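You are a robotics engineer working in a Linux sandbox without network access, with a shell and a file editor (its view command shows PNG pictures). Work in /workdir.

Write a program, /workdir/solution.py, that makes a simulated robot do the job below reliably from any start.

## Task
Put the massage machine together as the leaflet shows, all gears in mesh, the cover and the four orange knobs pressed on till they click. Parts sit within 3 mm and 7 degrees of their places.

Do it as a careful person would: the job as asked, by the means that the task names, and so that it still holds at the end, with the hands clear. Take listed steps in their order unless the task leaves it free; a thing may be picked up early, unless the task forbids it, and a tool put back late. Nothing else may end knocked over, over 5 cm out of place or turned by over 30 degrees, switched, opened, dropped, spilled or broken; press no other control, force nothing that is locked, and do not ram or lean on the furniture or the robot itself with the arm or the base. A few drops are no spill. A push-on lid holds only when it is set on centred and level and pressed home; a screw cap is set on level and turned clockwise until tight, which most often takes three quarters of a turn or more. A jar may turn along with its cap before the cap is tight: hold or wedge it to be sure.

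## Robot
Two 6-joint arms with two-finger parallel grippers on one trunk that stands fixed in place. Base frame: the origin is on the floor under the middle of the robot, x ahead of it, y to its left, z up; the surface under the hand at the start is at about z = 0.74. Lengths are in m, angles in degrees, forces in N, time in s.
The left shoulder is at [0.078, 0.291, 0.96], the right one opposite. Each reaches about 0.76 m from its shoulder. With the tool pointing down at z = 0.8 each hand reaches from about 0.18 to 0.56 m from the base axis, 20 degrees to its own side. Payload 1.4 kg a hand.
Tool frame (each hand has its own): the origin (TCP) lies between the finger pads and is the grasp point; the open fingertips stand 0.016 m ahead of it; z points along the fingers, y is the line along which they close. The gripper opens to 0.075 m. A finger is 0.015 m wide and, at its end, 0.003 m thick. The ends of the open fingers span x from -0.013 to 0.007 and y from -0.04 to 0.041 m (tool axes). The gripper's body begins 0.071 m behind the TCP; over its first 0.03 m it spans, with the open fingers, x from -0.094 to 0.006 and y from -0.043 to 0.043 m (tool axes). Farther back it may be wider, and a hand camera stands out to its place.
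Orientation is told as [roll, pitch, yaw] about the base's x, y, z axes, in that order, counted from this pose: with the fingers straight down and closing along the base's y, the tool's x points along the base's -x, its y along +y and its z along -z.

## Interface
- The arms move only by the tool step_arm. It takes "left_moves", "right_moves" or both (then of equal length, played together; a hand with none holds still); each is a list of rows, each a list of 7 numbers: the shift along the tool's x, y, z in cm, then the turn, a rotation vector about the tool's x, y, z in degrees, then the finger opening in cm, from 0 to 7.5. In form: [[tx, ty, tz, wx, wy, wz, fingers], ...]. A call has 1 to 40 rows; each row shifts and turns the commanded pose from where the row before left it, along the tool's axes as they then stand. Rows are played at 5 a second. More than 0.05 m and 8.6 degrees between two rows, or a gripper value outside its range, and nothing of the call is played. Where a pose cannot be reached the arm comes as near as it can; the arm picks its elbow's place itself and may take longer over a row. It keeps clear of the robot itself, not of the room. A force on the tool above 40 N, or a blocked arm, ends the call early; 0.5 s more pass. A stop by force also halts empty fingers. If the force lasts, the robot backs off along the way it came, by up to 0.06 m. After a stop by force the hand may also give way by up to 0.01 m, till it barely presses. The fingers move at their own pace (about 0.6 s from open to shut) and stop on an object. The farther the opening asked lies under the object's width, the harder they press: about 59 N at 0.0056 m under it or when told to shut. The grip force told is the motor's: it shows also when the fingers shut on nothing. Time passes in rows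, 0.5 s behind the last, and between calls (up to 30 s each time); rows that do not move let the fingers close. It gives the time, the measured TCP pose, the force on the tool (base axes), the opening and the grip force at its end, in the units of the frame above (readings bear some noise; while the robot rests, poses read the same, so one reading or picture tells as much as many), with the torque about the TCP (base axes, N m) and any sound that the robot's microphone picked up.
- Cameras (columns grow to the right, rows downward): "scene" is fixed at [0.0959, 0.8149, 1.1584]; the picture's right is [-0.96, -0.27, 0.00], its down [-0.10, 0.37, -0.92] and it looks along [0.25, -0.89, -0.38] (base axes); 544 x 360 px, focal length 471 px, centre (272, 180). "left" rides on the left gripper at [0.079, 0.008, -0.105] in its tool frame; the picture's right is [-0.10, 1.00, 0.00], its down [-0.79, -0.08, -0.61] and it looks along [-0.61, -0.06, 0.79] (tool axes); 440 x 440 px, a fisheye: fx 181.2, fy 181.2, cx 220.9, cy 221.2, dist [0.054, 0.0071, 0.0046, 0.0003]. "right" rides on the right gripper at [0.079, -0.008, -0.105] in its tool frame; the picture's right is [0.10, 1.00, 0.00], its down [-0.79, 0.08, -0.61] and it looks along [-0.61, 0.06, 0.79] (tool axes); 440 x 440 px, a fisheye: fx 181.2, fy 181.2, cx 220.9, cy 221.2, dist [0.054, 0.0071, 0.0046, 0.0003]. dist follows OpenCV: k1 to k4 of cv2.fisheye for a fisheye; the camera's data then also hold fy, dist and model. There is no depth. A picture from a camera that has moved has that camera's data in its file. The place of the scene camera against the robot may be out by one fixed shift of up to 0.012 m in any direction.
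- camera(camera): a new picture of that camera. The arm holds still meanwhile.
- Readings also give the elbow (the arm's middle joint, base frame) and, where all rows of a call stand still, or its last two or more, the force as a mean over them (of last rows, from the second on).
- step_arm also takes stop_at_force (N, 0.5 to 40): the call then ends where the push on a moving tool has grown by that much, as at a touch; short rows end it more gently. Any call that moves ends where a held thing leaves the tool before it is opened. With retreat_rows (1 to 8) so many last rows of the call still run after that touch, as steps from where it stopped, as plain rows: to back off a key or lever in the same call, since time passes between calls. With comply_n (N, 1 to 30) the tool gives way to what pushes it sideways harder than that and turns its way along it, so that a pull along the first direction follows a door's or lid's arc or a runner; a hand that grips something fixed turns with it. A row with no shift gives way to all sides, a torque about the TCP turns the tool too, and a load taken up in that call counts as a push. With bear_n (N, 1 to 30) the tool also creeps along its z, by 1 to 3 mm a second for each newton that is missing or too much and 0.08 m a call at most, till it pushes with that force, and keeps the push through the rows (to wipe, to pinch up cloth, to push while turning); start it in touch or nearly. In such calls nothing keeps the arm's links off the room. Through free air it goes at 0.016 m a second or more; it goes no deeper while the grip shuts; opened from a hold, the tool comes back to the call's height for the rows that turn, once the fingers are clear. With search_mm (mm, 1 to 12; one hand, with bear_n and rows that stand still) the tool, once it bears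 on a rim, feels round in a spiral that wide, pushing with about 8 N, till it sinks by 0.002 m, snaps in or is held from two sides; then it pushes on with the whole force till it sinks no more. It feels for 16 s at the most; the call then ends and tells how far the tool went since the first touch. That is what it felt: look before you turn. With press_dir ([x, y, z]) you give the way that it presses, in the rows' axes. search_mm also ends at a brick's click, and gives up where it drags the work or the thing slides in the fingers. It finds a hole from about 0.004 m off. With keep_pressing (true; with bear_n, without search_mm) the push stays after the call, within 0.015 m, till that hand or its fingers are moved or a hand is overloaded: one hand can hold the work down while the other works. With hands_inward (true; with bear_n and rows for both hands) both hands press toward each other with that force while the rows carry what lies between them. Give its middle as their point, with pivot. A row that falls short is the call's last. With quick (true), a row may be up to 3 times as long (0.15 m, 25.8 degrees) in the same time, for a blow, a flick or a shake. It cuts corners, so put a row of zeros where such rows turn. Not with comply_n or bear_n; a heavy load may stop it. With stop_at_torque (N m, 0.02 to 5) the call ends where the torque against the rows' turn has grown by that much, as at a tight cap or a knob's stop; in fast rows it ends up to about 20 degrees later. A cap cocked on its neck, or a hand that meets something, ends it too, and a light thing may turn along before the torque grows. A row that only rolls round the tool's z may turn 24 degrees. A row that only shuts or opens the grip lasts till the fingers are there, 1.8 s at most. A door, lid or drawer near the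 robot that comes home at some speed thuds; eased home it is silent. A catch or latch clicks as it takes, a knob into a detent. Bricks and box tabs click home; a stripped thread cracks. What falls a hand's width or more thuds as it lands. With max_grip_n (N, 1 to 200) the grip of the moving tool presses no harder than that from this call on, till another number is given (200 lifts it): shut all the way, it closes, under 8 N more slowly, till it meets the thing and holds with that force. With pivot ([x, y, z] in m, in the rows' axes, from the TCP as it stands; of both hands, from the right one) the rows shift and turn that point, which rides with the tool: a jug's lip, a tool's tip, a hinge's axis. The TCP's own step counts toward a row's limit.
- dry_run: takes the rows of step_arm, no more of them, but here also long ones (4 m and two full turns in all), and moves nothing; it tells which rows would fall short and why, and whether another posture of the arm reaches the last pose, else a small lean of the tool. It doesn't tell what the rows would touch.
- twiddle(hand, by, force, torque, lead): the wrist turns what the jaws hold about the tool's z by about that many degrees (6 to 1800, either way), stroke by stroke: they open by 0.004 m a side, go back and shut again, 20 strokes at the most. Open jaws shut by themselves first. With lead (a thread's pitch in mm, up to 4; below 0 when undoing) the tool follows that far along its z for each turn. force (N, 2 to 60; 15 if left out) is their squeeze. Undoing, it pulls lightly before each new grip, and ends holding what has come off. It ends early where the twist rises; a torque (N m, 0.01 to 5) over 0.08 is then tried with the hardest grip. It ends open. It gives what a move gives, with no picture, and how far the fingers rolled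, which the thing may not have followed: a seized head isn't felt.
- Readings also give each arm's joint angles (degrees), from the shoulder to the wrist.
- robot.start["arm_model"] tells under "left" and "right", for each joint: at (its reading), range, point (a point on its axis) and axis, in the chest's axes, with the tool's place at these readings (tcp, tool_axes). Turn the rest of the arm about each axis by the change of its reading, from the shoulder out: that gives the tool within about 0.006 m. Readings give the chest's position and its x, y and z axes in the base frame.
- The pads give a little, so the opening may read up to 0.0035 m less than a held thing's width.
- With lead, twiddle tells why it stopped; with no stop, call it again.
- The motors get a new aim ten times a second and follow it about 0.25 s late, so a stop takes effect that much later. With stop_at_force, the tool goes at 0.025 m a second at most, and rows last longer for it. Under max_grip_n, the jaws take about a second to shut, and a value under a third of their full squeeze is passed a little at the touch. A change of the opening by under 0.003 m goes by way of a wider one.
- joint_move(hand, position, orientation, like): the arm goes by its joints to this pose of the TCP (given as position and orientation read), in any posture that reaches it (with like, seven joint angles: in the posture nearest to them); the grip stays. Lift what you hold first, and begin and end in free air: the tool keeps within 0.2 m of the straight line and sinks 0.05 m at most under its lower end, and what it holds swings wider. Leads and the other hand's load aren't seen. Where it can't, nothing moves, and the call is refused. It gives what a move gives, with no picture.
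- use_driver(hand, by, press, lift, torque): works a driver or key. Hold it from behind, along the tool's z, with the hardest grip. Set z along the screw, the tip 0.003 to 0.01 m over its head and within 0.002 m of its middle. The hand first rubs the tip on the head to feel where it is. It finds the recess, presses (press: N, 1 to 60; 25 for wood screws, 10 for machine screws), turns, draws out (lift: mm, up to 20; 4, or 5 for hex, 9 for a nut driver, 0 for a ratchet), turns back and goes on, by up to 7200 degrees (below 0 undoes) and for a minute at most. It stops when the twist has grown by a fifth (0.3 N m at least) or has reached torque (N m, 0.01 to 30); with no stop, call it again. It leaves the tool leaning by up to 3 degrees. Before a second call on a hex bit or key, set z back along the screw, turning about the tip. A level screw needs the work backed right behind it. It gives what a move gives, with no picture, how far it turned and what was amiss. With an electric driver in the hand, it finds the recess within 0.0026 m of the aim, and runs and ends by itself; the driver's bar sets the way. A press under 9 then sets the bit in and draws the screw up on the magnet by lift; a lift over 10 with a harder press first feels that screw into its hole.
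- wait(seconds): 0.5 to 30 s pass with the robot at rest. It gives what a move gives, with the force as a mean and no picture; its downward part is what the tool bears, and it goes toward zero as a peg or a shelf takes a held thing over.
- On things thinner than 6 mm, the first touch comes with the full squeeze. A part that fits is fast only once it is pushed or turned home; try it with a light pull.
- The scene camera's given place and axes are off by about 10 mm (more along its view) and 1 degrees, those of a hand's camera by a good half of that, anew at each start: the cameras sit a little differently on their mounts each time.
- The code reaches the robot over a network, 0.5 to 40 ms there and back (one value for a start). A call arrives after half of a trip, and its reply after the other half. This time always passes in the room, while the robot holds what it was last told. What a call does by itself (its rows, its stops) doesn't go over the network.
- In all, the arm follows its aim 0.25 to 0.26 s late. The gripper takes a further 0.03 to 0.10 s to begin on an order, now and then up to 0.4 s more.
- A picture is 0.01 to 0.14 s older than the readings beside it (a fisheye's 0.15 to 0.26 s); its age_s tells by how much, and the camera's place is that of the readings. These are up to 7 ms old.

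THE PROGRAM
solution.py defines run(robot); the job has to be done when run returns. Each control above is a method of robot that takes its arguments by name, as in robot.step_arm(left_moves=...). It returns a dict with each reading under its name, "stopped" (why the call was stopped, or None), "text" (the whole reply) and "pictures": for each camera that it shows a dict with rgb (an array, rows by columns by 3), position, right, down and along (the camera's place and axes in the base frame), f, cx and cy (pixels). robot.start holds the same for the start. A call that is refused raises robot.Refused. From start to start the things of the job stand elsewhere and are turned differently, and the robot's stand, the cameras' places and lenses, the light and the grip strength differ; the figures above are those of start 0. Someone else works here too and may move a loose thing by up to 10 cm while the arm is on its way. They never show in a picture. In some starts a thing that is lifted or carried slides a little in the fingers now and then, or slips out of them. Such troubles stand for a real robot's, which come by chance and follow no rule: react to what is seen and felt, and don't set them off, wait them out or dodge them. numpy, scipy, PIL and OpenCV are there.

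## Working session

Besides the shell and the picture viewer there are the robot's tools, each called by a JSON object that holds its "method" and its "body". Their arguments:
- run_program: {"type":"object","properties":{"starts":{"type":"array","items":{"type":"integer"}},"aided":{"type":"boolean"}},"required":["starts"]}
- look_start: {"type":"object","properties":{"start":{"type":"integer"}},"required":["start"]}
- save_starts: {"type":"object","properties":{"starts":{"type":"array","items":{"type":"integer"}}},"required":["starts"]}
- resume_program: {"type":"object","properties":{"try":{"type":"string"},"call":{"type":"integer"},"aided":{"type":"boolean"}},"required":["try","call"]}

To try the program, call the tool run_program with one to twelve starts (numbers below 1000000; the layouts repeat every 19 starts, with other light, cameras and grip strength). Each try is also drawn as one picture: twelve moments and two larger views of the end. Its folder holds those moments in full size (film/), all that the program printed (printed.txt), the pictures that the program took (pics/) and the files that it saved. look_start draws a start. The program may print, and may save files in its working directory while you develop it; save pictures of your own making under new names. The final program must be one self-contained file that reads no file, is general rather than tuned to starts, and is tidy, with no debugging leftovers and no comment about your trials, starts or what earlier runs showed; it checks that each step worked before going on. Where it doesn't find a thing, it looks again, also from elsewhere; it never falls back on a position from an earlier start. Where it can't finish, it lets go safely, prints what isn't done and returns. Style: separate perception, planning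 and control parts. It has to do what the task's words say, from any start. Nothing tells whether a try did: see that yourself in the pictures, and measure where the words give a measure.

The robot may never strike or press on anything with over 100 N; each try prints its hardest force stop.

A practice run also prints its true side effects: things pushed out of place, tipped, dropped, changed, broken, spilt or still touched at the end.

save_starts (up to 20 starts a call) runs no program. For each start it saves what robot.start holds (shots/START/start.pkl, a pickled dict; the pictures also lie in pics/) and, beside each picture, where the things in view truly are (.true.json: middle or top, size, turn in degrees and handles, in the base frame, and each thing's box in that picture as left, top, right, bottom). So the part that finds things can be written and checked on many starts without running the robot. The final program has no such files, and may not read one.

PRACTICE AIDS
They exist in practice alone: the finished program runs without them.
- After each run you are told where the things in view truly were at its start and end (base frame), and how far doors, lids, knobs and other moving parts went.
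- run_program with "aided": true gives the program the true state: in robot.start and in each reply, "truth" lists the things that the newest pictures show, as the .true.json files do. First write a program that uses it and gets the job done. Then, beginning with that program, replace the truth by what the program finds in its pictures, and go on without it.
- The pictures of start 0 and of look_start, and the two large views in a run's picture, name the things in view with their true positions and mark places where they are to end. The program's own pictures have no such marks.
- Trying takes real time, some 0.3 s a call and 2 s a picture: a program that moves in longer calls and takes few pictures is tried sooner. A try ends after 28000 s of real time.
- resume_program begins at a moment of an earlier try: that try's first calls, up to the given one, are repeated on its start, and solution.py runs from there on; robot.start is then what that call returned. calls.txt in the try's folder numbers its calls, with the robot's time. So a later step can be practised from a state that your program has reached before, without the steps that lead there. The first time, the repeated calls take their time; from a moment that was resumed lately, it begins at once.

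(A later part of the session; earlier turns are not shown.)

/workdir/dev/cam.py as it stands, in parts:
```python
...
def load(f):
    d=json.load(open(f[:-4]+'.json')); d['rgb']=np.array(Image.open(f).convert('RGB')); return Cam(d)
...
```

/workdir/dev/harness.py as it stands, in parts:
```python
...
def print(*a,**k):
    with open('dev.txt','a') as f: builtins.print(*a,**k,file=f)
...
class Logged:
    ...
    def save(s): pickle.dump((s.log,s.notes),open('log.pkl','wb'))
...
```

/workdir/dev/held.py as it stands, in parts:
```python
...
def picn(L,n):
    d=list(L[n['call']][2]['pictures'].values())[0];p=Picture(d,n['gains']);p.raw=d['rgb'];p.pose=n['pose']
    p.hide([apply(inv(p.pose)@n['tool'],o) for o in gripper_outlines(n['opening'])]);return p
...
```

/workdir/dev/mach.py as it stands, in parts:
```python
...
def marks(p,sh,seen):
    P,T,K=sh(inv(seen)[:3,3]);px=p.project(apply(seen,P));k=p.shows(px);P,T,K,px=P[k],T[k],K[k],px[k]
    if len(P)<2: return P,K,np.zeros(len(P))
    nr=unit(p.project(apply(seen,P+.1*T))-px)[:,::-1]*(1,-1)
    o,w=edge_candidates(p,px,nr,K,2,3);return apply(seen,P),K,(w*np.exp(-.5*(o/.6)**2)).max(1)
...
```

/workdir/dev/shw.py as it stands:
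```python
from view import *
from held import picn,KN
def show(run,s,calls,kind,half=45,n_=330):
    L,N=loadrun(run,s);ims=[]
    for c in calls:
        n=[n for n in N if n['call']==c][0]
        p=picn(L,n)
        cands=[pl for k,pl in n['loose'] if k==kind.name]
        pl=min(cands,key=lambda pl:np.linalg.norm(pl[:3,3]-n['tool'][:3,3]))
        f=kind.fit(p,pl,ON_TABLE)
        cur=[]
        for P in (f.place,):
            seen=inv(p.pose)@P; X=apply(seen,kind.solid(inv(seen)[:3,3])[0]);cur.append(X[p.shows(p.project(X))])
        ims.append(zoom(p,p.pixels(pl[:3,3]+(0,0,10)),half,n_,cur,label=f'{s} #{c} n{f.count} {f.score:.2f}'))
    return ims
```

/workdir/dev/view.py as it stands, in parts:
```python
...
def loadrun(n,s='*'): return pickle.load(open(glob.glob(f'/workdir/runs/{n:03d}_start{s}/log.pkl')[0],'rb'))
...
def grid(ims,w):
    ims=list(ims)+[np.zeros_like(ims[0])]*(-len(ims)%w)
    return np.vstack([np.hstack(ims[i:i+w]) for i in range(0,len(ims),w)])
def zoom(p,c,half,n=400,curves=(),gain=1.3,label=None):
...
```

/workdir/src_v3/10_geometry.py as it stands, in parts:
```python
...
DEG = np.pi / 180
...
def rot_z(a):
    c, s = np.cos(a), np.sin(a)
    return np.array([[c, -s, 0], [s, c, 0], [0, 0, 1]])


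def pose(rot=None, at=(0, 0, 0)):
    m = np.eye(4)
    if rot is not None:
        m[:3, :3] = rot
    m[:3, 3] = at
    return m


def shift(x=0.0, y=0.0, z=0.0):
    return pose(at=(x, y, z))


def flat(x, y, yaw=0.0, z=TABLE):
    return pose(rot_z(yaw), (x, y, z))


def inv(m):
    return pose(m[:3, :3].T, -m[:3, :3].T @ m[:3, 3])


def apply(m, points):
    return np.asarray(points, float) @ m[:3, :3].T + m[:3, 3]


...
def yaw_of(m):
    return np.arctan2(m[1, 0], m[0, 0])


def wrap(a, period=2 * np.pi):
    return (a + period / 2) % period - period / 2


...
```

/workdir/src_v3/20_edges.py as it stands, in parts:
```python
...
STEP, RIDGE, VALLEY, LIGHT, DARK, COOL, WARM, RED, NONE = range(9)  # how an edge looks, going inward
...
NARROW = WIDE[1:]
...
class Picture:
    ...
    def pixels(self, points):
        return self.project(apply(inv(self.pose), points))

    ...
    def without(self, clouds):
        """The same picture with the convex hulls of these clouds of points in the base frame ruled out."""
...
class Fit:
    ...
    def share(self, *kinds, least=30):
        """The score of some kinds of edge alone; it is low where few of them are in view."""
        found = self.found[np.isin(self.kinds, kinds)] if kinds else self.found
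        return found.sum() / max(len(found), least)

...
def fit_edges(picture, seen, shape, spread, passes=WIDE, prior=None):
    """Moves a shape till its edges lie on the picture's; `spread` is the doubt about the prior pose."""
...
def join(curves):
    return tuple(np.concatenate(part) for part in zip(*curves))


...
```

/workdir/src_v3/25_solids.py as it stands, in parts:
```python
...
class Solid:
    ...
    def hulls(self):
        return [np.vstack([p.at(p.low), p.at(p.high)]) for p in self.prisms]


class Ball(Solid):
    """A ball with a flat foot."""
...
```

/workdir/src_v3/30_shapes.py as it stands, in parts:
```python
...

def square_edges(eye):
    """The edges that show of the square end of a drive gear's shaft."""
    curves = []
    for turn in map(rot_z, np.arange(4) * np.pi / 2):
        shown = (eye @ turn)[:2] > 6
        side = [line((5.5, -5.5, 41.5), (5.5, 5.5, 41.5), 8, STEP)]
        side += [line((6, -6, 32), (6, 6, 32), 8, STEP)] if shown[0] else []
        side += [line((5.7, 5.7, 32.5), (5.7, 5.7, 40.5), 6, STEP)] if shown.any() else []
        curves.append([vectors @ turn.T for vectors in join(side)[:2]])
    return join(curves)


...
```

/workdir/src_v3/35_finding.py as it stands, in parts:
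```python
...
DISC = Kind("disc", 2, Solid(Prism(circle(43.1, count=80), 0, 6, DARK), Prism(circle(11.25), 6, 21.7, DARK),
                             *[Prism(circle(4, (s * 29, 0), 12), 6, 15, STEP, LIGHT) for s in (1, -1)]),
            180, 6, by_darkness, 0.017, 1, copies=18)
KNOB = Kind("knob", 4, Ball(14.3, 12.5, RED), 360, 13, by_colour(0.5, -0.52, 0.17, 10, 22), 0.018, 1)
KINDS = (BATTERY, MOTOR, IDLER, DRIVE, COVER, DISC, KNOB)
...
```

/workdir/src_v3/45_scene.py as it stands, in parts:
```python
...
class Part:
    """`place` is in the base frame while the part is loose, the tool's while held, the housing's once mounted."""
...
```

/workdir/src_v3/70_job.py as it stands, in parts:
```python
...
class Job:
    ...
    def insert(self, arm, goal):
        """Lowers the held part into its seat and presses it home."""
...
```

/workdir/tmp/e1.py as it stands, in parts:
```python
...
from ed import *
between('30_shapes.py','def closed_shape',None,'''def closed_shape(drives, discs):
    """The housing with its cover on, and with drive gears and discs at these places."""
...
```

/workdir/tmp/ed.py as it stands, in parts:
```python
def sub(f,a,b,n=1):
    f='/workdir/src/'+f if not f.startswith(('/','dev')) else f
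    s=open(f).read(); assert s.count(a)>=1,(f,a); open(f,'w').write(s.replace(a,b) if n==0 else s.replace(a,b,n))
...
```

```bash
cd /workdir; cat dev/harness.py; cat dev/sum.py; cat build.sh; cat tmp/ed.py
```

```text
import pickle, os, time, traceback, builtins
np.set_printoptions(precision=1,suppress=True,linewidth=200)
def print(*a,**k):
    with open('dev.txt','a') as f: builtins.print(*a,**k,file=f)
U=np.array([1,1,1,57.3,57.3,57.3])
class Logged:
    def __init__(s,robot): s._r=robot; s.start=robot.start; s.Refused=robot.Refused; s.log=[('start',{},robot.start)]; s.notes=[]
    def __getattr__(s,name):
        if name.startswith('__'): raise AttributeError(name)
        def f(**k):
            r=getattr(s._r,name)(**k); s.log.append((name,k,r))
            extra={a:b for a,b in r.items() if not a.startswith(('left_','right_','chest','left joints','right joints')) and a not in('text','time','pictures','truth','taken') and not a.startswith('stopped in') and b is not None}
            if name!='dry_run' and extra or name=='dry_run' and 'would fall' in r['text']: print(f"  #{len(s.log)-1} t{r.get('time')}",name,{a:b for a,b in k.items() if 'moves' not in a and a!='press_dir'},str(extra)[:230])
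            return r
        return f
    def note(s,**k): s.notes.append(dict(k,call=len(s.log)-1))
    def save(s): pickle.dump((s.log,s.notes),open('log.pkl','wb'))
WORD={'battery':'battery','motor':'motor','idler':'idler','drive gear':'drive','cover':'cover','disc':'disc','knob':'knob'}
def true_rel(job,kind,near):
    "true place of the part of this kind nearest to `near` (housing frame)"
    T=job.rig.reply.get('truth') or []
    H=[t for t in T if 'housing' in t['name']]
    if H: job.trueH=flat(H[0]['centre'][0]*1e3,H[0]['centre'][1]*1e3,H[0]['yaw']*DEG)
    if not T or not hasattr(job,'trueH'): return None
    C=[(apply(inv(job.trueH),np.array(t['centre'])*1e3)-(0,0,t['size'][2]*500),t) for t in T if WORD[kind.name] in t['name']]
    if not C: return None
    c,t=min(C,key=lambda c:np.linalg.norm(c[0]-near[:3,3]))
    return np.r_[c-near[:3,3],wrap(t['yaw']*DEG-yaw_of(job.trueH)-yaw_of(near),kind.period)/DEG,t['tilt']]
def wrap_method(cls,name,after=None,before=None):
    old=getattr(cls,name)
    def new(self,*a,**k):
        if before: before(self,*a,**k)
        r=old(self,*a,**k)
        if after: after(self,r,*a,**k)
        return r
    setattr(cls,name,new)
JOB=[None]
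def ncall(): return len(JOB[0].rig.robot.log)-1
def held_line(job,arm,tag):
    g=getattr(job,'goal',None)
    if arm.load is None or g is None: return
    m=inv(job.scene.housing)@arm.tool@arm.load.place
    e=np.r_[m[:3,3]-g[:3,3],change(pose(g[:3,:3]),pose(m[:3,:3]))[3:]/DEG]
    print(f'  #{ncall()} {tag} est',e,'true',true_rel(job,arm.load.kind,g) if tag[:4] in('look','held') else '','F',np.array(arm._value('wrist_force')),'w%.1f'%arm.opening)
def after_look(job,r,arm,*a,**k):
    job.rig.robot.note(kind='look',hand=arm.hand,q=arm.q,play=arm.play,pose=r[0].pose,tool=arm.tool,housing=job.scene.housing,seen=r[1],opening=arm.opening,gains=arm.gains,
        load=arm.load and (arm.load.kind.name,arm.load.place),mounted=[(p.kind.name,p.place) for p in job.scene.mounted],loose=[(p.kind.name,p.place) for p in job.scene.loose])
    held_line(job,arm,'look' if r[1] else 'look(no machine)')
wrap_method(Job,'look',after_look)
wrap_method(Scene,'see_held',lambda s,r,p,arm:held_line(JOB[0],arm,'held' if r else 'held(not seen)'))
wrap_method(Scene,'see_gripped',lambda s,r,p,arm:print(f'  #{ncall()} gripped',r,'w%.1f'%arm.opening,arm.load.place[:3,3]))
wrap_method(Scene,'see_loose',lambda s,r,p,part,k:print(f'  #{ncall()} loose',r,part.place[:2,3],round(yaw_of(part.place)/DEG),'true-est',true_rel(JOB[0],part.kind,inv(s.housing)@part.place)))
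wrap_method(Scene,'take_stock',lambda s,r,*a:print('stock',[(p.kind.name[:3],*p.place[:2,3].round().astype(int).tolist()) for p in s.loose],'housing',s.housing[:2,3],round(yaw_of(s.housing)/DEG),'missing',[k.name for k in KINDS if s.missing(k)]))
wrap_method(Arm,'trim',lambda arm,r,tool,*a,**k:print(f'  #{ncall()} trim',arm.miss0,'->',(arm.tool@shift(z=16)-tool@shift(z=16))[:3,3],change(tool,arm.tool)[3:]/DEG,'n',ncall()-arm.n0),
    lambda arm,tool,*a,**k:arm.__dict__.update(n0=ncall(),miss0=(arm.tool@shift(z=16)-tool@shift(z=16))[:3,3]))
wrap_method(Arm,'bear',lambda arm,r,*a,**k:held_line(JOB[0],arm,'bear%g%s'%(a[0],'w' if len(a)>2 else '')))
wrap_method(Part,'weigh_turn',lambda s,r,p,f:s.kind is DRIVE and print('  votes',s.votes))
def before_pick(job,plan):
    job.goal=None
    print(f"#{ncall()} t{job.rig.reply['time']:.0f} PICK {plan.part.kind.name} {plan.hand} lean {plan.lean/DEG:.0f} heading {wrap(plan.heading)/DEG:.0f} width {plan.grip.width} cost {plan.cost:.1f}",'via table' if plan.stops else '')
wrap_method(Job,'pick',None,before_pick)
def before_grip(arm,opening,**k):
    if opening==0 and JOB[0].plan: print(f'  #{ncall()} at grasp',change(JOB[0].plan.grasp(),arm.tool)[:2],'z %.1f'%(arm.tool-JOB[0].plan.grasp())[2,3])
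wrap_method(Arm,'grip',None,before_grip)
wrap_method(Job,'hover',lambda job,r,*a:setattr(job,'goal',r))
wrap_method(Scene,'see_in_seat',lambda s,r,p,kind,goal:print(f'  #{ncall()} home?' if any(a.load for a in JOB[0].rig.arms.values()) else 'DONE',kind.name,None if r is None else change(goal,r)*U,'true',true_rel(JOB[0],kind,goal)))
wrap_method(Job,'press_on',None,lambda *a:print('NOTE press'))
wrap_method(Job,'__init__',lambda job,r,*a:JOB.__setitem__(0,job))
_run=run
def run(robot):
    robot=Logged(robot)
    try: _run(robot)
    except Exception: print(traceback.format_exc());builtins.print('CRASH')
    finally: robot.save()
import sys,glob,re
run=int(sys.argv[1])
for d in sorted(glob.glob(f'/workdir/runs/{run:03d}_start*'),key=lambda d:int(d.split('start')[1])):
    if sys.argv[2:] and d.split('start')[1] not in sys.argv[2:]: continue
    o=[]
    try: lines=open(d+'/dev.txt').read().split('\n')
    except OSError: continue
    for l in lines:
        m=re.match(r'#(\d+) t(\d+) PICK (\w+).*?(left|right) lean (-?\d+).*width ([\d.]+)',l)
        if m: o.append(f" {m[3][:3]}{m[4][0].upper()}{m[5]}{'w' if m[6]=='52' else ''}{'*' if 'via' in l else ''}:")
        elif re.search(r'bear\d+w',l): o.append('w')
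        elif re.search(r'bear\d+',l): o.append('b')
        elif "'snap'" in l or "'click'" in l: o.append('!')
        elif "'heard'" in l or 'stopped' in l: o.append('<'+l.split()[0]+l[l.rfind('{'):][:70]+'>')
        elif 'no machine' in l: o.append('n')
        elif 'held(not' in l: o.append('h')
        elif 'gripped False' in l: o.append('g')
        elif 'loose False' in l: o.append('l')
        elif l.startswith('DONE'): o.append('?' if 'None' in l else '')
        elif l.startswith(('SETBACK','Not done','Traceback','NOTE')) or 'Error' in l: o.append(' ['+l.replace('SETBACK ','')[:70]+']')
        elif l.startswith('stock') and not l.endswith('[]'): o.append(' {'+l[l.rfind('missing'):]+'}')
    print(d.split('start')[1]+':',''.join(o)[:900])
#!/bin/bash
# ./build.sh [experiment.py]: concatenates src/*.py (plus dev harness and experiment) into solution.py
cd /workdir
python - "$@" <<'P'
import glob,sys
parts=[open(f).read().rstrip('\n') for f in sorted(glob.glob('src/*.py'))]
lib='\n\n\n'.join(parts)+'\n'
open('dev/lib.py','w').write(lib)
extra=[open(f).read() for f in (['dev/harness.py']+sys.argv[1:] if sys.argv[1:] else [])]
open('solution.py','w').write('\n\n'.join([lib]+extra))
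P
def sub(f,a,b,n=1):
    f='/workdir/src/'+f if not f.startswith(('/','dev')) else f
    s=open(f).read(); assert s.count(a)>=1,(f,a); open(f,'w').write(s.replace(a,b) if n==0 else s.replace(a,b,n))
def between(f,a,b,new):
    "replaces from the start of a up to (not including) b"
    f='/workdir/src/'+f if not f.startswith(('/','dev')) else f
    s=open(f).read(); i=s.index(a); j=s.index(b,i+1) if b else len(s); open(f,'w').write(s[:i]+new+s[j:])
```

```bash
cd /workdir/dev; export OMP_NUM_THREADS=1 OPENBLAS_NUM_THREADS=1; cat phase.py; python phase.py 22 | cut -c1-230; cd ..; python dev/sum.py 22
```

```text
from view import *
import sys
SE=[s for st in leaflet_steps() for s in st if s.kind in(MOTOR,IDLER,DRIVE,DISC)]
W={'motor':'motor','idler':'idler','drive gear':'drive','disc':'disc'}
for d in sorted(g for r in sys.argv[1:] for g in glob.glob(f'/workdir/runs/{int(r):03d}_start*')):
    L,N=pickle.load(open(d+'/log.pkl','rb'));H=None;hist=[[] for s in SE]
    for n in N:
        T=L[n['call']][2].get('truth') or []
        h=[t for t in T if 'housing' in t['name']]
        if h: H=flat(h[0]['centre'][0]*1e3,h[0]['centre'][1]*1e3,h[0]['yaw']*DEG)
        if H is None or n['load']: continue
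        for s,o in zip(SE,hist):
            for t in T:
                if W[s.kind.name] in t['name']:
                    c=apply(inv(H),np.array(t['centre'])*1e3)
                    if np.linalg.norm(c[:2]-s.drawn[:2,3])<5: o.append(round(wrap(t['yaw']*DEG-yaw_of(H)-yaw_of(s.drawn),s.kind.period)/DEG))
    print(d.split('start')[1].rjust(3),*[f"{s.kind.name[:3]} {o[0]}>{o[-1]}".ljust(11) if o else '-' for s,o in zip(SE,hist)])
  1 mot 1>1     idl 0>0     idl 3>3     dri 1>1     dri -2>-2   dis 1>2     dis -2>-2  
 12 mot 0>0     idl 0>-1    idl 2>4     dri 0>1     dri 0>-3    dis 0>1     dis 0>-4   
 15 mot 0>0     idl 1>1     idl -1>0    dri 0>-1    dri 1>-2    dis -2>0    dis -2>-1  
 16 mot -2>-1   idl -1>-4   idl 1>1     dri 1>4     dri -1>-1   dis 0>2     dis -1>-1  
 17 mot 0>0     idl 1>1     idl -1>-3   dri 0>1     dri 2>3     dis 0>1     dis 0>4    
 18 mot 0>0     idl -1>-1   idl 0>0     dri 0>0     dri -1>-2   dis 0>0     dis -1>-2  
  2 mot 1>1     idl 1>1     idl -1>-3   dri 0>-1    dri 2>4     dis 0>-1    dis 2>4    
  4 mot 0>0     idl -1>-1   idl 0>0     dri 0>-1    dri 0>0     dis 0>1     dis -1>-2  
  5 mot -1>-1   idl 1>1     idl -1>-1   dri -1>-1   dri -1>0    dis -1>-1   dis -1>0   
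  6 mot 5>5     idl -3>-3   idl 3>5     dri 0>-1    dri -4>-2   dis -1>-1   dis -6>-2  
  8 mot 0>0     idl 1>2     idl -2>-2   dri 0>-1    dri 2>2     dis 0>-1    dis 0>2    
  9 mot 0>14    idl 0>-4    idl 0>9     dri 1>-15   dri 0>7     dis 0>-17   dis 2>7    
1:  batR30w:bbbwnbbwhb motL0:b idlL0:b idlR40*: idlL10:b driL20:b driR30:gb covR20:nnb!w disL0:b disL20:<#291{'stopped': 'stopped in row 8 (left hand): the held thing left the too> [a part slipped out of the left hand] disL20:b knoL10:b [NOTE press]! knoL0:!b knoL0:b [NOTE press]! knoL20:b [NOTE press]!
2:  batR20w:b motL30:gb idlL-8:b idlR30:b driL20:b driR30:b covR10:nn!b disL10:b disL30*: [the disc slipped out of the fingers] disL30*: disR0:<#293{'stopped': 'stopped in row 8 (right hand): the held thing left the to> [a part slipped out of the right hand] disR0:b knoL10:!b knoR10:!b knoR10:b [NOTE press]! knoR20:b [NOTE press]!
4:  batR30*: batR0w:b motR20:b idlL0:b idlR20:b driL0:bwbl driR30:b covR10:nn!b disL0:b disL10:b knoL0:b [NOTE press]! knoL0:!b knoR10:b [NOTE press]! knoL0:!b
5:  batR0:b motL0:b idlL0:b idlR0:b driL0:b driR0:b knoL20*: covR0:nn!b disL0:b disL0:b knoL0:b [NOTE press]! knoL0:b [NOTE press]! knoL0:b [NOTE press]! knoL-4:gb [NOTE press]!
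6:  batL50w*:lg batL10w:bwb motL30:b idlL10:b idlR20:b driR30:gbn driL30:b covR10:nn!b disL0:b disL20:b knoL10:bn [NOTE press]! knoL0:b [NOTE press]! knoL20:b [NOTE press]! knoR30:nbn [NOTE press]!
8:  batR0w:bw motR0:b idlR0:b idlL10:b knoL0*:lg driL0:b driR0:b covR0:nnb!w disR0:bw disL0: [the disc slipped out of the fingers] disR-4:b knoR10:gb [NOTE press]! knoR0:b [NOTE press]! knoR-8:lgb [NOTE press]! knoL0:b [NOTE press]!
9:  {missing ['drive gear']} {missing ['drive gear']} batR40*: batR20w:b motR20:b idlR20:b idlR50*:g idlR0:bl driL40*:ll driR10:bnl driR40*:g driR10:b covR10:nnnn [the machine was not seen]nb covR10:nnnn [the machine was not seen]nb covR10:nnnn [the machine was not seen]nb covR10:nn!b disL30:nnbn disL50*:g disR10:b knoR10:b [NOTE press]! knoR20:nnbwnnbwnnbwnnbwnnbwnnbwn [the knob does not go in]nb knoR20:nnnbwnnbwnnbwnnbwnnbwnnbwn [the knob does not go in]nb knoR10:nbn [NOTE press]! knoR10:b [NOTE press]! knoL30:nbwnnbwnnbwnnbwnnbwnnbwn [the knob does not go in]nb knoL30:nbwnnbwnnbwnnbwnnbwnnbwn [the knob does not go in]nb knoL30:nbwnnbwnnbwnnbn [NOTE press] [the knob does not click]
12:  batR0w:bwb motR30:b idlR0:b idlL0:b driL0:b driR30:b covR0:nn!b disL0:b disL10:b knoL0:b [NOTE press]! knoL0:!b knoR-8:gb [NOTE press]!<#324{'stopped': "stopped in row 23 (right hand): the arm was blocked (arm ><SETBACKe> knoL-4:lg!b
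15:  batR0w:b motR30:gb idlL20:b idlR30:b driR20:gb driL30:l [the drive gear is not between the fingers] driL30:b covR10:nn!b disL0:b disL30:nnbn knoR10:!b knoL0:!b knoR10:b [NOTE press]! knoR10:b [NOTE press]!
16:  batR10w:bwb motL0:b idlL0:bw idlR20:b driR20:b driR40*: driR0:b covR10:nnb!w disL0:b disL0:b knoL0:gb [NOTE press]! knoL0:!b knoR10:gb [NOTE press]! knoR10:b [NOTE press]!
17:  batR30*: batR0w:b motL30:b idlL10*: idlR0:b idlR20:b driR30:gbn driL40*: driR0:b covR0:nn!b disR10:b disL0*: disR0:b knoR10:b [NOTE press]! knoR10:b [NOTE press]! knoR10:bn [NOTE press]! knoR30:nbn [NOTE press]!
18:  batR10w:b motR20:b idlR0:b idlL0:b knoR-4*:lgl driR0:b driL0:bw covR0:nn!b disR10:b disL0:b knoR0:b [NOTE press]! knoL10:b [NOTE press]! knoL0:!b knoR-4:lgb [NOTE press]!
```

```bash
cd /workdir; cat tmp/v4.py; cat tmp/v3.py; cat dev/bias2.py; cat dev/view.py | head -60; ls runs/022_start9; cat start0/pics/*.true.json 2>/dev/null | head -c 1500
```

```text
import sys;sys.path.insert(0,'/workdir/dev')
from shw import *
run,s=map(int,sys.argv[1:3])
L,N=loadrun(run,s);ims=[]
for c in map(int,sys.argv[3:]):
    i=[i for i,n in enumerate(N) if n['call']>=c][0];n=N[i];p=picn(L,n);k=KN[n['load'][0]]
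    pl=n['tool']@(N[i+1]['load'] or n['load'])[1]
    f=k.fit(p,pl,(2,2,2,.01,.01,.01));s0=k.fit(p,pl,[1e-3]*6,1e-5).seen
    X=[apply(z,k.solid(inv(z)[:3,3])[0]) for z in (s0,f.seen)]
    ims.append(zoom(p,p.pixels(pl[:3,3]+(0,0,12)),40 if k is KNOB else 60,330,[x[p.shows(p.project(x))] for x in X],label=f"{n['call']} {f.score:.2f} {change(n['tool']@pose(at=(inv(n['tool'])@pl)[:3,3]),pose(n['tool'][:3,:3],f.place[:3,3]))[:3].round(1)}",gain=1.6))
save(grid(ims,5))
import sys;sys.path.insert(0,'/workdir/dev')
from mach import *
run,s=map(int,sys.argv[1:3])
L,N=loadrun(run,s);ims=[]
for c in map(int,sys.argv[3:]):
    n=[n for n in N if n['call']>=c][0];p,sc,sh,seen=setup(L,n)
    f=fit_edges(p,seen,sh,(3,3,2,.008,.008,.012),WIDEST);X,K,w=marks(p,sh,f.seen)
    ims.append(zoom(p,(220,170),170,440,[X[w>.5],X[w<.2],X[(w>=.2)&(w<=.5)]],label=f"{n['call']} n{f.count} bw{f.both_ways(35):.2f} sh{f.share(least=90):.2f} {change(seen,f.seen)[:3].round(1)}",gain=1.2))
save(grid(ims,4))
from shw import *
from held import WORD
E={}
for d in sorted(g for r in sys.argv[1:] for g in glob.glob(f'/workdir/runs/{int(r):03d}_start*')):
    L,N=pickle.load(open(d+'/log.pkl','rb'));k=0
    for i,n in enumerate(N[:-1]):
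        k=k+1 if n['load'] else 0
        if k not in(2,3) or not N[i+1]['load'] or not n['seen']: continue
        name=n['load'][0];T=L[n['call']][2].get('truth') or []
        if name not in('knob','drive gear','disc','idler'): continue
        H=[t for t in T if 'housing' in t['name']]
        if not H: continue
        H=flat(H[0]['centre'][0]*1e3,H[0]['centre'][1]*1e3,H[0]['yaw']*DEG)
        m=inv(n['housing'])@n['tool']@N[i+1]['load'][1]
        C=[apply(inv(H),np.array(t['centre'])*1e3)-(0,0,t['size'][2]*500) for t in T if WORD[name] in t['name']]
        C=[c for c in C if np.linalg.norm(c-m[:3,3])<8]
        if not C: continue
        p=picn(L,n);K=KN[name];tp=m.copy();tp[:3,3]=C[0]
        f=K.fit(p,n['housing']@tp,(6,6,6,.003,.003,.03),1e-4)
        if f.score<.45: continue
        ray=unit(m[:3,3]+(0,0,K.level)-(inv(n['housing'])@n['pose'])[:3,3]);sd=unit(np.cross((0,0,1),ray));up=np.cross(ray,sd)
        e=(inv(n['housing'])@f.place)[:3,3]-C[0];e0=m[:3,3]-C[0]
        E.setdefault(name,[]).append([np.degrees(np.arccos(-ray[2])),e@ray,e@up,e0@ray,e0@up])
    sz=[t['size'] for t in L[0][2]['truth'] if 'knob' in t['name']][0]
print(sz)
for k,v in E.items():
    v=np.array(v)
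    for lo,hi in ((0,42),(42,52),(52,90)):
        w=v[(v[:,0]>=lo)&(v[:,0]<hi)]
        if len(w)>1: print(k[:5].ljust(6),lo,len(w),'free fit depth/up, used depth/up: mean',w[:,1:].mean(0).round(1),'sd',w[:,1:].std(0).round(1))
import sys;sys.path.insert(0,'/workdir/dev')
from lib import *
import pickle,glob
from PIL import Image
np.set_printoptions(precision=2,suppress=True,linewidth=200)
def loadrun(n,s='*'): return pickle.load(open(glob.glob(f'/workdir/runs/{n:03d}_start{s}/log.pkl')[0],'rb'))
def pic(L,i,pose=None):
    d=list(L[i][2]['pictures'].values())[0];p=Picture(d);p.raw=d['rgb']
    if pose is not None: p.pose=pose
    return p
def save(a,f='/workdir/tmp/a.png'): Image.fromarray(np.clip(a,0,255).astype(np.uint8)).save(f)
def crop(p,target,half,n=400,up=None):
    z=np.array(target)-p.pose[:3,3];z=unit(z)
    y=-np.array(up,float) if up is not None else p.pose[:3,1]
    x=unit(np.cross(y,z));y=np.cross(z,x)
    u=np.linspace(-half,half,n);U,V=np.meshgrid(u,u)
    uv=p.pixels(np.array(target)+U[...,None]*x+V[...,None]*y).astype(np.float32)
    return cv2.remap(p.raw,uv,None,cv2.INTER_CUBIC)
def grid(ims,w):
    ims=list(ims)+[np.zeros_like(ims[0])]*(-len(ims)%w)
    return np.vstack([np.hstack(ims[i:i+w]) for i in range(0,len(ims),w)])
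def zoom(p,c,half,n=400,curves=(),gain=1.3,label=None):
    "raw pixel crop around pixel c with curves (camera-frame points) drawn"
    k=n/(2*half);A=np.array([[k,0,n/2-k*c[0]],[0,k,n/2-k*c[1]]])
    im=np.clip(cv2.warpAffine(p.raw,A,(n,n),flags=cv2.INTER_CUBIC)*float(gain),0,255).astype(np.uint8)
    for X,col in zip(curves,[(0,255,0),(255,0,255),(0,255,255),(255,255,0)]*9):
        for u in p.project(X)*k+A[:,2]:
            if np.all(np.abs(u)<5000): cv2.circle(im,tuple(np.rint(u*16).astype(int)),12,col,-1,cv2.LINE_AA,4)
    if label: cv2.putText(im,str(label),(3,14),0,.45,(255,255,0),1,cv2.LINE_AA)
    return im
calls.txt
dev.txt
film
film.png
log.pkl
pics
printed.txt
solution.py
```

```bash
cd /workdir; cat dev/shw.py dev/mach.py dev/slides.py | head -90; cat tmp/m1.py
```

```text
from view import *
from held import picn,KN
def show(run,s,calls,kind,half=45,n_=330):
    L,N=loadrun(run,s);ims=[]
    for c in calls:
        n=[n for n in N if n['call']==c][0]
        p=picn(L,n)
        cands=[pl for k,pl in n['loose'] if k==kind.name]
        pl=min(cands,key=lambda pl:np.linalg.norm(pl[:3,3]-n['tool'][:3,3]))
        f=kind.fit(p,pl,ON_TABLE)
        cur=[]
        for P in (f.place,):
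            seen=inv(p.pose)@P; X=apply(seen,kind.solid(inv(seen)[:3,3])[0]);cur.append(X[p.shows(p.project(X))])
        ims.append(zoom(p,p.pixels(pl[:3,3]+(0,0,10)),half,n_,cur,label=f'{s} #{c} n{f.count} {f.score:.2f}'))
    return ims
from shw import *
def setup(L,n):
    p=picn(L,n)
    sc=Scene();sc.calibration.state[72:]=n['housing'][0,3],n['housing'][1,3],yaw_of(n['housing'])
    sc.mounted=[Part(KN[k],pl) for k,pl in n['mounted']]
    if n['load']: p=p.without(Part(KN[n['load'][0]],n['load'][1]).hulls(n['tool']))
    p=p.without(sc.mounted_hulls([KNOB] if sc.cover else KINDS))
    return p,sc,sc.machine_shape(),inv(p.pose)@n['housing']
def marks(p,sh,seen):
    P,T,K=sh(inv(seen)[:3,3]);px=p.project(apply(seen,P));k=p.shows(px);P,T,K,px=P[k],T[k],K[k],px[k]
    if len(P)<2: return P,K,np.zeros(len(P))
    nr=unit(p.project(apply(seen,P+.1*T))-px)[:,::-1]*(1,-1)
    o,w=edge_candidates(p,px,nr,K,2,3);return apply(seen,P),K,(w*np.exp(-.5*(o/.6)**2)).max(1)
def draw(run,s,c,half=190,size=520):
    L,N=loadrun(run,s);n=[n for n in N if n['call']==c][0];p,sc,sh,seen=setup(L,n)
    f=fit_edges(p,seen,sh,(3,3,2,.008,.008,.012),WIDEST);X,K,w=marks(p,sh,f.seen)
    return zoom(p,(220,190),half,size,[X[w>.5],X[w<.2],X[(w>=.2)&(w<=.5)]],label=f'{s} #{c} {f.score:.2f}',gain=1.2)
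import glob,re,sys
import numpy as np
for d in sorted(g for r in sys.argv[1:] for g in glob.glob(f'/workdir/runs/{int(r):03d}_start*')):
    kind=None;o=[];first=False
    try: L=open(d+'/dev.txt').read().split('\n')
    except OSError: continue
    for l in L:
        m=re.search(r'PICK (\w+)',l)
        if m: kind=m[1];first=True;o.append(kind[:3])
        m=re.search(r'look.* est \[(.*?)\] true \[(.*?)\]',l)
        if m and kind and first:
            e,t=(np.array(x.split(),float) for x in (m[1],m[2]))
            if np.hypot(*(e[:2]-t[:2]))<15 and (abs(e[2]-t[2])>3 or t[4]>4): o[-1]+=f'({t[2]-e[2]:.0f}mm,{t[4]:.0f}d)';first=False
        if 'left the tool' in l: o[-1]+='(OUT)'
    print(d[-11:],*o)
import sys;sys.path.insert(0,'/workdir/dev')
from mach import *
import lib
def closed2(drives,discs,crease=True,shaft=True):
    lid, foot = rounded(110, 75, 14.3, 53.3, COOL, 4), rounded(107.6, 72.85, 14.4, 0.4, COOL, 6.5)
    near=rounded(110, 75, 14.3, 53.3, STEP, 5)
    pr=[Prism(oblong(10.5, 49.6, 1.6, (20, 4)), 53.3, 68)]
    if shaft:
      for d in drives:
        pr+=[Prism(circle(11.1,d[:2,3],24),53.3,59.2),Prism(apply(d,Prism(oblong(6.1,6.1,0,(1,1)),0,0).at(0))[:,:2],59.2,69.2,NONE,NONE)]
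    top=Solid(*pr)
    def shape(eye):
        edges = join([only(lid, facing(lid, eye) < -0.02), only(foot, facing(foot, eye) > 0.1), top(eye)]+([only(near,facing(near,eye)>=-0.02)] if crease else []))
        for disc in discs:
            x, y, z = disc[:3, 3]
            for level in (z, z + 6):
                passed = edges[0] + np.maximum(level - edges[0][:, 2:], 0) / (eye[2] - edges[0][:, 2:]) * (eye - edges[0])
                edges = only(edges, np.hypot(passed[:, 0] - x, passed[:, 1] - y) > 45)
        for disc in discs:
            t, low = (arc(disc[:2, 3], 42.6, disc[2, 3] + z, 56, DARK) for z in (6, 0))
            edges = join([edges, only(t, facing(t, eye) < 0), only(low, facing(low, eye) > 0.05)])
        return edges
    return shape
R=[];Wd=[]
for run,s in ((21,0),(21,3),(21,7),(21,10),(21,11),(21,13),(18,14)):
    L,N=loadrun(run,s)
    for n in N:
        if not any(k=='cover' for k,_ in n['mounted']): continue
        p,sc,sh,seen=setup(L,n)
        if p.steepness(n['housing'][:3,3])<.45: continue
        dr=[q.place for q in sc.mounted if q.kind is DRIVE];di=[q.place for q in sc.mounted if q.kind is DISC]
        row=[];wr=[]
        for shp in (sh,closed2(dr,di,True,False),closed2(dr,di,False,True),closed2(dr,di)):
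            f=fit_edges(p,seen,shp,(3,3,2,.008,.008,.012),WIDEST)
            row.append([f.both_ways(35),f.share(least=90),*change(seen,f.seen)[:3]])
            w=[fit_edges(p,seen@shift(*d),shp,(3,3,2,.008,.008,.012),WIDEST) for d in ((25,0),(0,25),(-25,0),(0,-25))]
            wr.append(np.mean([g.both_ways(35)>.37 and g.share(least=90)>.45 and np.linalg.norm(change(seen,g.seen)[:2])>5 for g in w]))
        R.append(row);Wd.append(wr)
        if n['call'] in(259,261,263,265) and s==11: print(np.array(row)[:,:2].ravel())
R=np.array(R);print(R.shape,'sure',((R[...,0]>.37)&(R[...,1]>.45)).mean(0),'share',R[...,1].mean(0),'false',np.mean(Wd,0)*100)
ok=(R[:,0,0]>.37)&(R[:,0,1]>.45);print(R[ok][...,2:].mean(0),R[ok][...,2:].std(0))
```

```bash
cd /workdir; export OMP_NUM_THREADS=1 OPENBLAS_NUM_THREADS=1; cat dev/held.py | head -20; python dev/slides.py 21 22 | sed 's/\b[a-z]\{3\} //g' | cut -c1-150; grep -h -B6 "left the tool" runs/022_start{1,2}/dev.txt | cut -c1-170
```

```text
from view import *
import lib
KN={k.name:k for k in KINDS}
WORD={'battery':'battery','motor':'motor','idler':'idler','drive gear':'drive','cover':'cover','disc':'disc','knob':'knob'}
def picn(L,n):
    d=list(L[n['call']][2]['pictures'].values())[0];p=Picture(d,n['gains']);p.raw=d['rgb'];p.pose=n['pose']
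    p.hide([apply(inv(p.pose)@n['tool'],o) for o in gripper_outlines(n['opening'])]);return p
def true_in_housing(r,name,near):
    T=r.get('truth') or [];H=[t for t in T if 'housing' in t['name']]
    if not H: return None
    H=flat(H[0]['centre'][0]*1e3,H[0]['centre'][1]*1e3,H[0]['yaw']*DEG)
    C=[apply(inv(H),np.array(t['centre'])*1e3)-(0,0,t['size'][2]*500) for t in T if WORD[name] in t['name']]
    C=[c for c in C if np.linalg.norm(c-near)<10]
    return C[0] if C else None
def held_cases(runs):
    for f in runs:
        L,N=pickle.load(open(f+'/log.pkl','rb'))
        for n in N:
            if n['kind']=='look' and n['load'] and n['seen']:
                name,place=n['load'];m=inv(n['housing'])@n['tool']@place
/021_start0 kno
021_start10 kno
021_start11 cov(OUT) kno
021_start13 kno
/021_start3 cov(-9mm,15d) cov(OUT) cov(-13mm,28d) cov(-9mm,10d) kno
/021_start7 kno
/022_start1 dis(OUT) kno
022_start12 kno
022_start15 kno
022_start16 kno
022_start17 kno
022_start18 kno
/022_start2 bat(14mm,0d) dis(OUT) kno
/022_start4 kno(3mm,1d) kno
/022_start5 kno(4mm,0d) kno
/022_start6 cov(-4mm,1d) kno
/022_start8 kno
/022_start9 bat(13mm,0d) kno
#284 t425 PICK disc left lean 20 heading 49 width 22.5 cost 2.2 
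  #286 loose True [516.5 254.1] 93 true-est [-1.4 -1.5 -0.1  0.2  0. ]
  #286 trim [ 1.5 -0.8  0.1] -> [ 1.5 -0.8  0.1] [0.3 0.  0.1] n 0
  #287 trim [ 0.5 -0.7  0.5] -> [ 0.5 -0.7  0.5] [-0.   0.2  0.1] n 0
  #287 at grasp [-0.1 -0.9] z 0.5
  #289 gripped True w21.8 [ 3.8 -0.4 25.8]
  #291 t433.4 step_arm {} {'stopped': 'stopped in row 8 (left hand): the held thing left the tool; the commanded pose is now the measured one'}
--
#286 t471 PICK disc right lean 0 heading 83 width 22.5 cost 1.1 
  #288 loose True [ 329.9 -182.5] -82 true-est [ 0.8  0.9 -0.   0.3  0. ]
  #288 trim [ 1.1 -0.2  2.2] -> [ 1.1 -0.2  2.2] [ 0.4 -0.3  0. ] n 0
  #289 trim [1.9 0.2 0.7] -> [1.9 0.2 0.7] [ 0.2 -0.2  0.1] n 0
  #289 at grasp [-0.4 -1.8] z 0.7
  #291 gripped True w21.8 [-0.3  0.3 24.6]
  #293 t479.8 step_arm {} {'stopped': 'stopped in row 8 (right hand): the held thing left the tool; the commanded pose is now the measured one'}
```

```bash
cd /workdir; export OMP_NUM_THREADS=1 OPENBLAS_NUM_THREADS=1; python - <<'E'
import sys;sys.path.insert(0,'tmp')
from ed import *
sub('30_shapes.py','''def square_edges(eye):''','''def disc_shape(disc, knob, places):
    """A disc with knobs at these places on it."""
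    def shape(eye):
        balls = [(knob(eye - at), at) for at in places]
        return join([disc(eye)] + [(points + at, tangents, kinds) for (points, tangents, kinds), at in balls])
    return shape


def square_edges(eye):''')
sub('35_finding.py','Ball(14.3, 12.5, RED), 360, 13,','Ball(14.3, 11.4, RED), 360, 12,')
E
./build.sh dev/none.py
cat > tmp/t1.py <<'E'
import sys;sys.path.insert(0,'/workdir/dev')
from shw import *
R=[]
for d in sorted(g for r in (21,22) for g in glob.glob(f'/workdir/runs/{int(r):03d}_start*')):
    L,N=pickle.load(open(d+'/log.pkl','rb'));H=None
    for n in N:
        T=L[n['call']][2].get('truth') or []
        h=[t for t in T if 'housing' in t['name']]
        if h: H=flat(h[0]['centre'][0]*1e3,h[0]['centre'][1]*1e3,h[0]['yaw']*DEG)
        if not n['load'] or n['load'][0]!='knob': continue
        discs=[pl for k,pl in n['mounted'] if k=='disc']
        if not discs: continue
        held=(inv(n['housing'])@n['tool']@n['load'][1])[:3,3]
        D=min(discs,key=lambda pl:np.linalg.norm(pl[:2,3]-held[:2]))
        if np.linalg.norm(D[:2,3]-held[:2])>40 or held[2]<55: continue
        tr=[t for t in T if 'disc' in t['name'] and np.linalg.norm(apply(inv(H),np.array(t['centre'])*1e3)[:2]-D[:2,3])<5]
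        if not tr: continue
        true=wrap(tr[0]['yaw']*DEG-yaw_of(H)-yaw_of(D),np.pi)/DEG
        kn=[apply(inv(D),pl[:3,3]) for k,pl in n['mounted'] if k=='knob' and np.linalg.norm(pl[:2,3]-D[:2,3])<40]
        p=picn(L,n).without(Part(KNOB,n['load'][1]).hulls(n['tool']))
        sh=disc_shape(DISC.solid,KNOB.solid,kn)
        out=[]
        for off in (0,12):
            fits=[fit_edges(p,inv(p.pose)@n['housing']@D@pose(rot_z((a+off)*DEG)),sh,(.7,.7,.7,.005,.005,.08),NARROW) for a in (0,-8,8,-16,16)]
            f=max(fits,key=lambda f:f.share(LIGHT,RED,least=100)+.02*(f is fits[0]))
            out+=[f.share(LIGHT,RED,least=100),yaw_of(inv(n['housing']@D)@p.pose@f.seen)/DEG-true]
        R.append([int(d.split('start')[1]),n['call'],len(kn),held[2]-64.5,true,*out])
R=np.array(R);np.save('/workdir/tmp/t1.npy',R)
for k in (0,1):
  for lo,hi in ((-9,5),(5,20),(20,99)):
    r=R[(R[:,2]==k)&(R[:,3]>=lo)&(R[:,3]<hi)]
    print(k,lo,len(r),'true sd',r[:,4].std().round(1),'share pct',np.percentile(r[:,5],[0,10,50,90]),'|err| pct',np.percentile(np.abs(r[:,6]),[50,90,100]),np.percentile(np.abs(r[:,8]),[50,90,100]))
print(R[(np.abs(R[:,6])>3)|(np.abs(R[:,8])>3)][:40])
E
python tmp/t1.py
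```

```text
0 -9 32 true sd 1.8 share pct [0.02 0.03 0.05 0.07] |err| pct [ 2.4  14.65 15.84] [ 9.89 14.97 25.06]
0 5 36 true sd 0.8 share pct [0.   0.02 0.12 0.17] |err| pct [0.83 1.67 2.69] [ 0.8   8.73 11.69]
0 20 36 true sd 0.8 share pct [0.01 0.07 0.14 0.27] |err| pct [0.57 1.53 2.31] [ 0.68  1.91 12.73]
1 -9 21 true sd 5.2 share pct [0.02 0.07 0.09 0.18] |err| pct [ 1.06  7.59 21.61] [ 2.21 10.82 35.04]
1 5 91 true sd 7.2 share pct [0.   0.01 0.13 0.45] |err| pct [ 1.5  17.94 32.33] [ 2.21 31.56 49.76]
1 20 41 true sd 4.5 share pct [0.15 0.17 0.36 0.54] |err| pct [0.52 1.04 2.  ] [0.57 1.59 5.72]
[[  0.   262.     0.    -0.71  -2.49   0.03   4.39   0.03  14.45]
 [  0.   311.     0.    14.46   1.17   0.01  -2.69   0.01   8.72]
 [  0.   314.     0.    -0.91   0.17   0.04 -14.52   0.03  17.64]
 [ 10.   257.     0.    -0.44   1.61   0.05  -0.1    0.05  11.66]
 [ 10.   299.     0.    16.53   0.59   0.02  -1.94   0.02  10.13]
 [ 10.   307.     0.    -0.79   0.59   0.02  -4.33   0.01   9.58]
 [ 11.   355.     0.    -1.93   1.33   0.02  -2.39   0.04  14.22]
 [ 11.   406.     0.    37.06   4.27   0.12   2.31   0.11   3.9 ]
 [ 11.   446.     1.     8.27   6.27   0.07 -21.64   0.06   4.73]
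 [ 11.   454.     1.     0.07   4.27   0.08 -21.61   0.05   7.94]
 [ 13.   282.     0.    -1.44   1.19   0.05   0.2    0.03  12.1 ]
 [ 13.   330.     0.    -1.27   1.06   0.03  -3.12   0.02  14.97]
 [  3.   600.     0.    -1.25   1.23   0.05  -4.67   0.05   5.32]
 [  3.   626.     1.    -1.24   0.23   0.18   3.57   0.19   5.29]
 [  7.   351.     0.    29.69  -0.22   0.01   0.68   0.01  12.73]
 [  7.   399.     0.    -1.19   1.53   0.06  -4.33   0.04   9.64]
 [  1.   363.     0.    -1.53   0.99   0.08   4.76   0.08   4.64]
 [  1.   409.     0.    -1.09   1.4    0.06 -12.56   0.06 -10.95]
 [ 12.   257.     0.    -1.05   0.31   0.06 -15.15   0.04  10.54]
 [ 12.   309.     0.    -3.43  -0.09   0.03  -0.76   0.02  12.11]
 [ 15.   306.     0.    12.3    0.06   0.08  -2.63   0.06   7.32]
 [ 15.   311.     0.     0.44   0.06   0.06   7.95   0.06   9.05]
 [ 15.   342.     1.    -1.09   2.06   0.1   -3.06   0.09   9.56]
 [ 16.   288.     0.    -0.66   7.66   0.05  -1.81   0.05   3.36]
 [ 16.   369.     1.    -1.39  -0.26   0.07   2.61   0.06   3.92]
 [ 17.   326.     0.    15.63   0.18   0.01  -1.38   0.    10.68]
 [ 17.   330.     0.    -0.96  -0.82   0.02   2.56   0.02  13.  ]
 [ 17.   357.     1.    -1.18   1.18   0.08   7.59   0.1   29.04]
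 [ 17.   382.     0.    -0.79   0.58   0.05 -13.93   0.06  25.06]
 [ 18.   276.     0.    -0.61  -2.55   0.07   1.49   0.05  16.07]
 [ 18.   354.     1.    -0.66  -0.49   0.08   1.06   0.1    4.83]
 [  2.   359.     0.    14.9    0.56   0.    -1.41   0.     8.73]
 [  2.   403.     0.    -0.57   0.6    0.03  -0.26   0.05   9.69]
 [  4.   284.     0.    -1.29  -1.54   0.04   1.42   0.06   8.04]
 [  5.   274.     0.    -1.91  -0.46   0.05   0.21   0.06   9.21]
 [  5.   331.     0.    -2.19  -0.34   0.05   0.1    0.04  14.37]
 [  6.   282.     0.    -1.98   0.36   0.05  -2.42   0.06  -4.14]
 [  6.   328.     0.    14.14   0.01   0.    -0.05   0.    11.69]
 [  6.   331.     0.    -1.64   1.01   0.04 -14.67   0.     8.87]
 [  6.   358.     1.    -1.46   2.01   0.05   5.6    0.04  10.82]]
```

```bash
cd /workdir; export OMP_NUM_THREADS=1 OPENBLAS_NUM_THREADS=1; cat > tmp/v5.py <<'E'
import sys;sys.path.insert(0,'/workdir/dev')
from shw import *
ims=[]
for a in sys.argv[1:]:
    run,s,c=map(int,a.split(':'))
    L,N=loadrun(run,s);n=[n for n in N if n['call']>=c][0];p=picn(L,n)
    held=(inv(n['housing'])@n['tool']@shift(z=16))[:3,3]
    D=min([pl for k,pl in n['mounted'] if k=='disc'],key=lambda pl:np.linalg.norm(pl[:2,3]-held[:2]))
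    kn=[apply(inv(D),pl[:3,3]) for k,pl in n['mounted'] if k=='knob' and np.linalg.norm(pl[:2,3]-D[:2,3])<40]
    if n['load']: p=p.without(Part(KNOB,n['load'][1]).hulls(n['tool']))
    seen=inv(p.pose)@n['housing']@D
    X,K,w=__import__('mach').marks(p,disc_shape(DISC.solid,KNOB.solid,kn),seen)
    k=np.isin(K,(LIGHT,RED))
    ims.append(zoom(p,p.pixels(apply(n['housing']@D,(0,0,12))),85,380,[X[k]],label=a,gain=1.6))
save(grid(ims,4))
E
python tmp/v5.py 21:0:311 21:0:314 21:7:351 21:11:446 22:2:359 22:6:358 22:17:357 22:1:409
```

```text
(no output)
```

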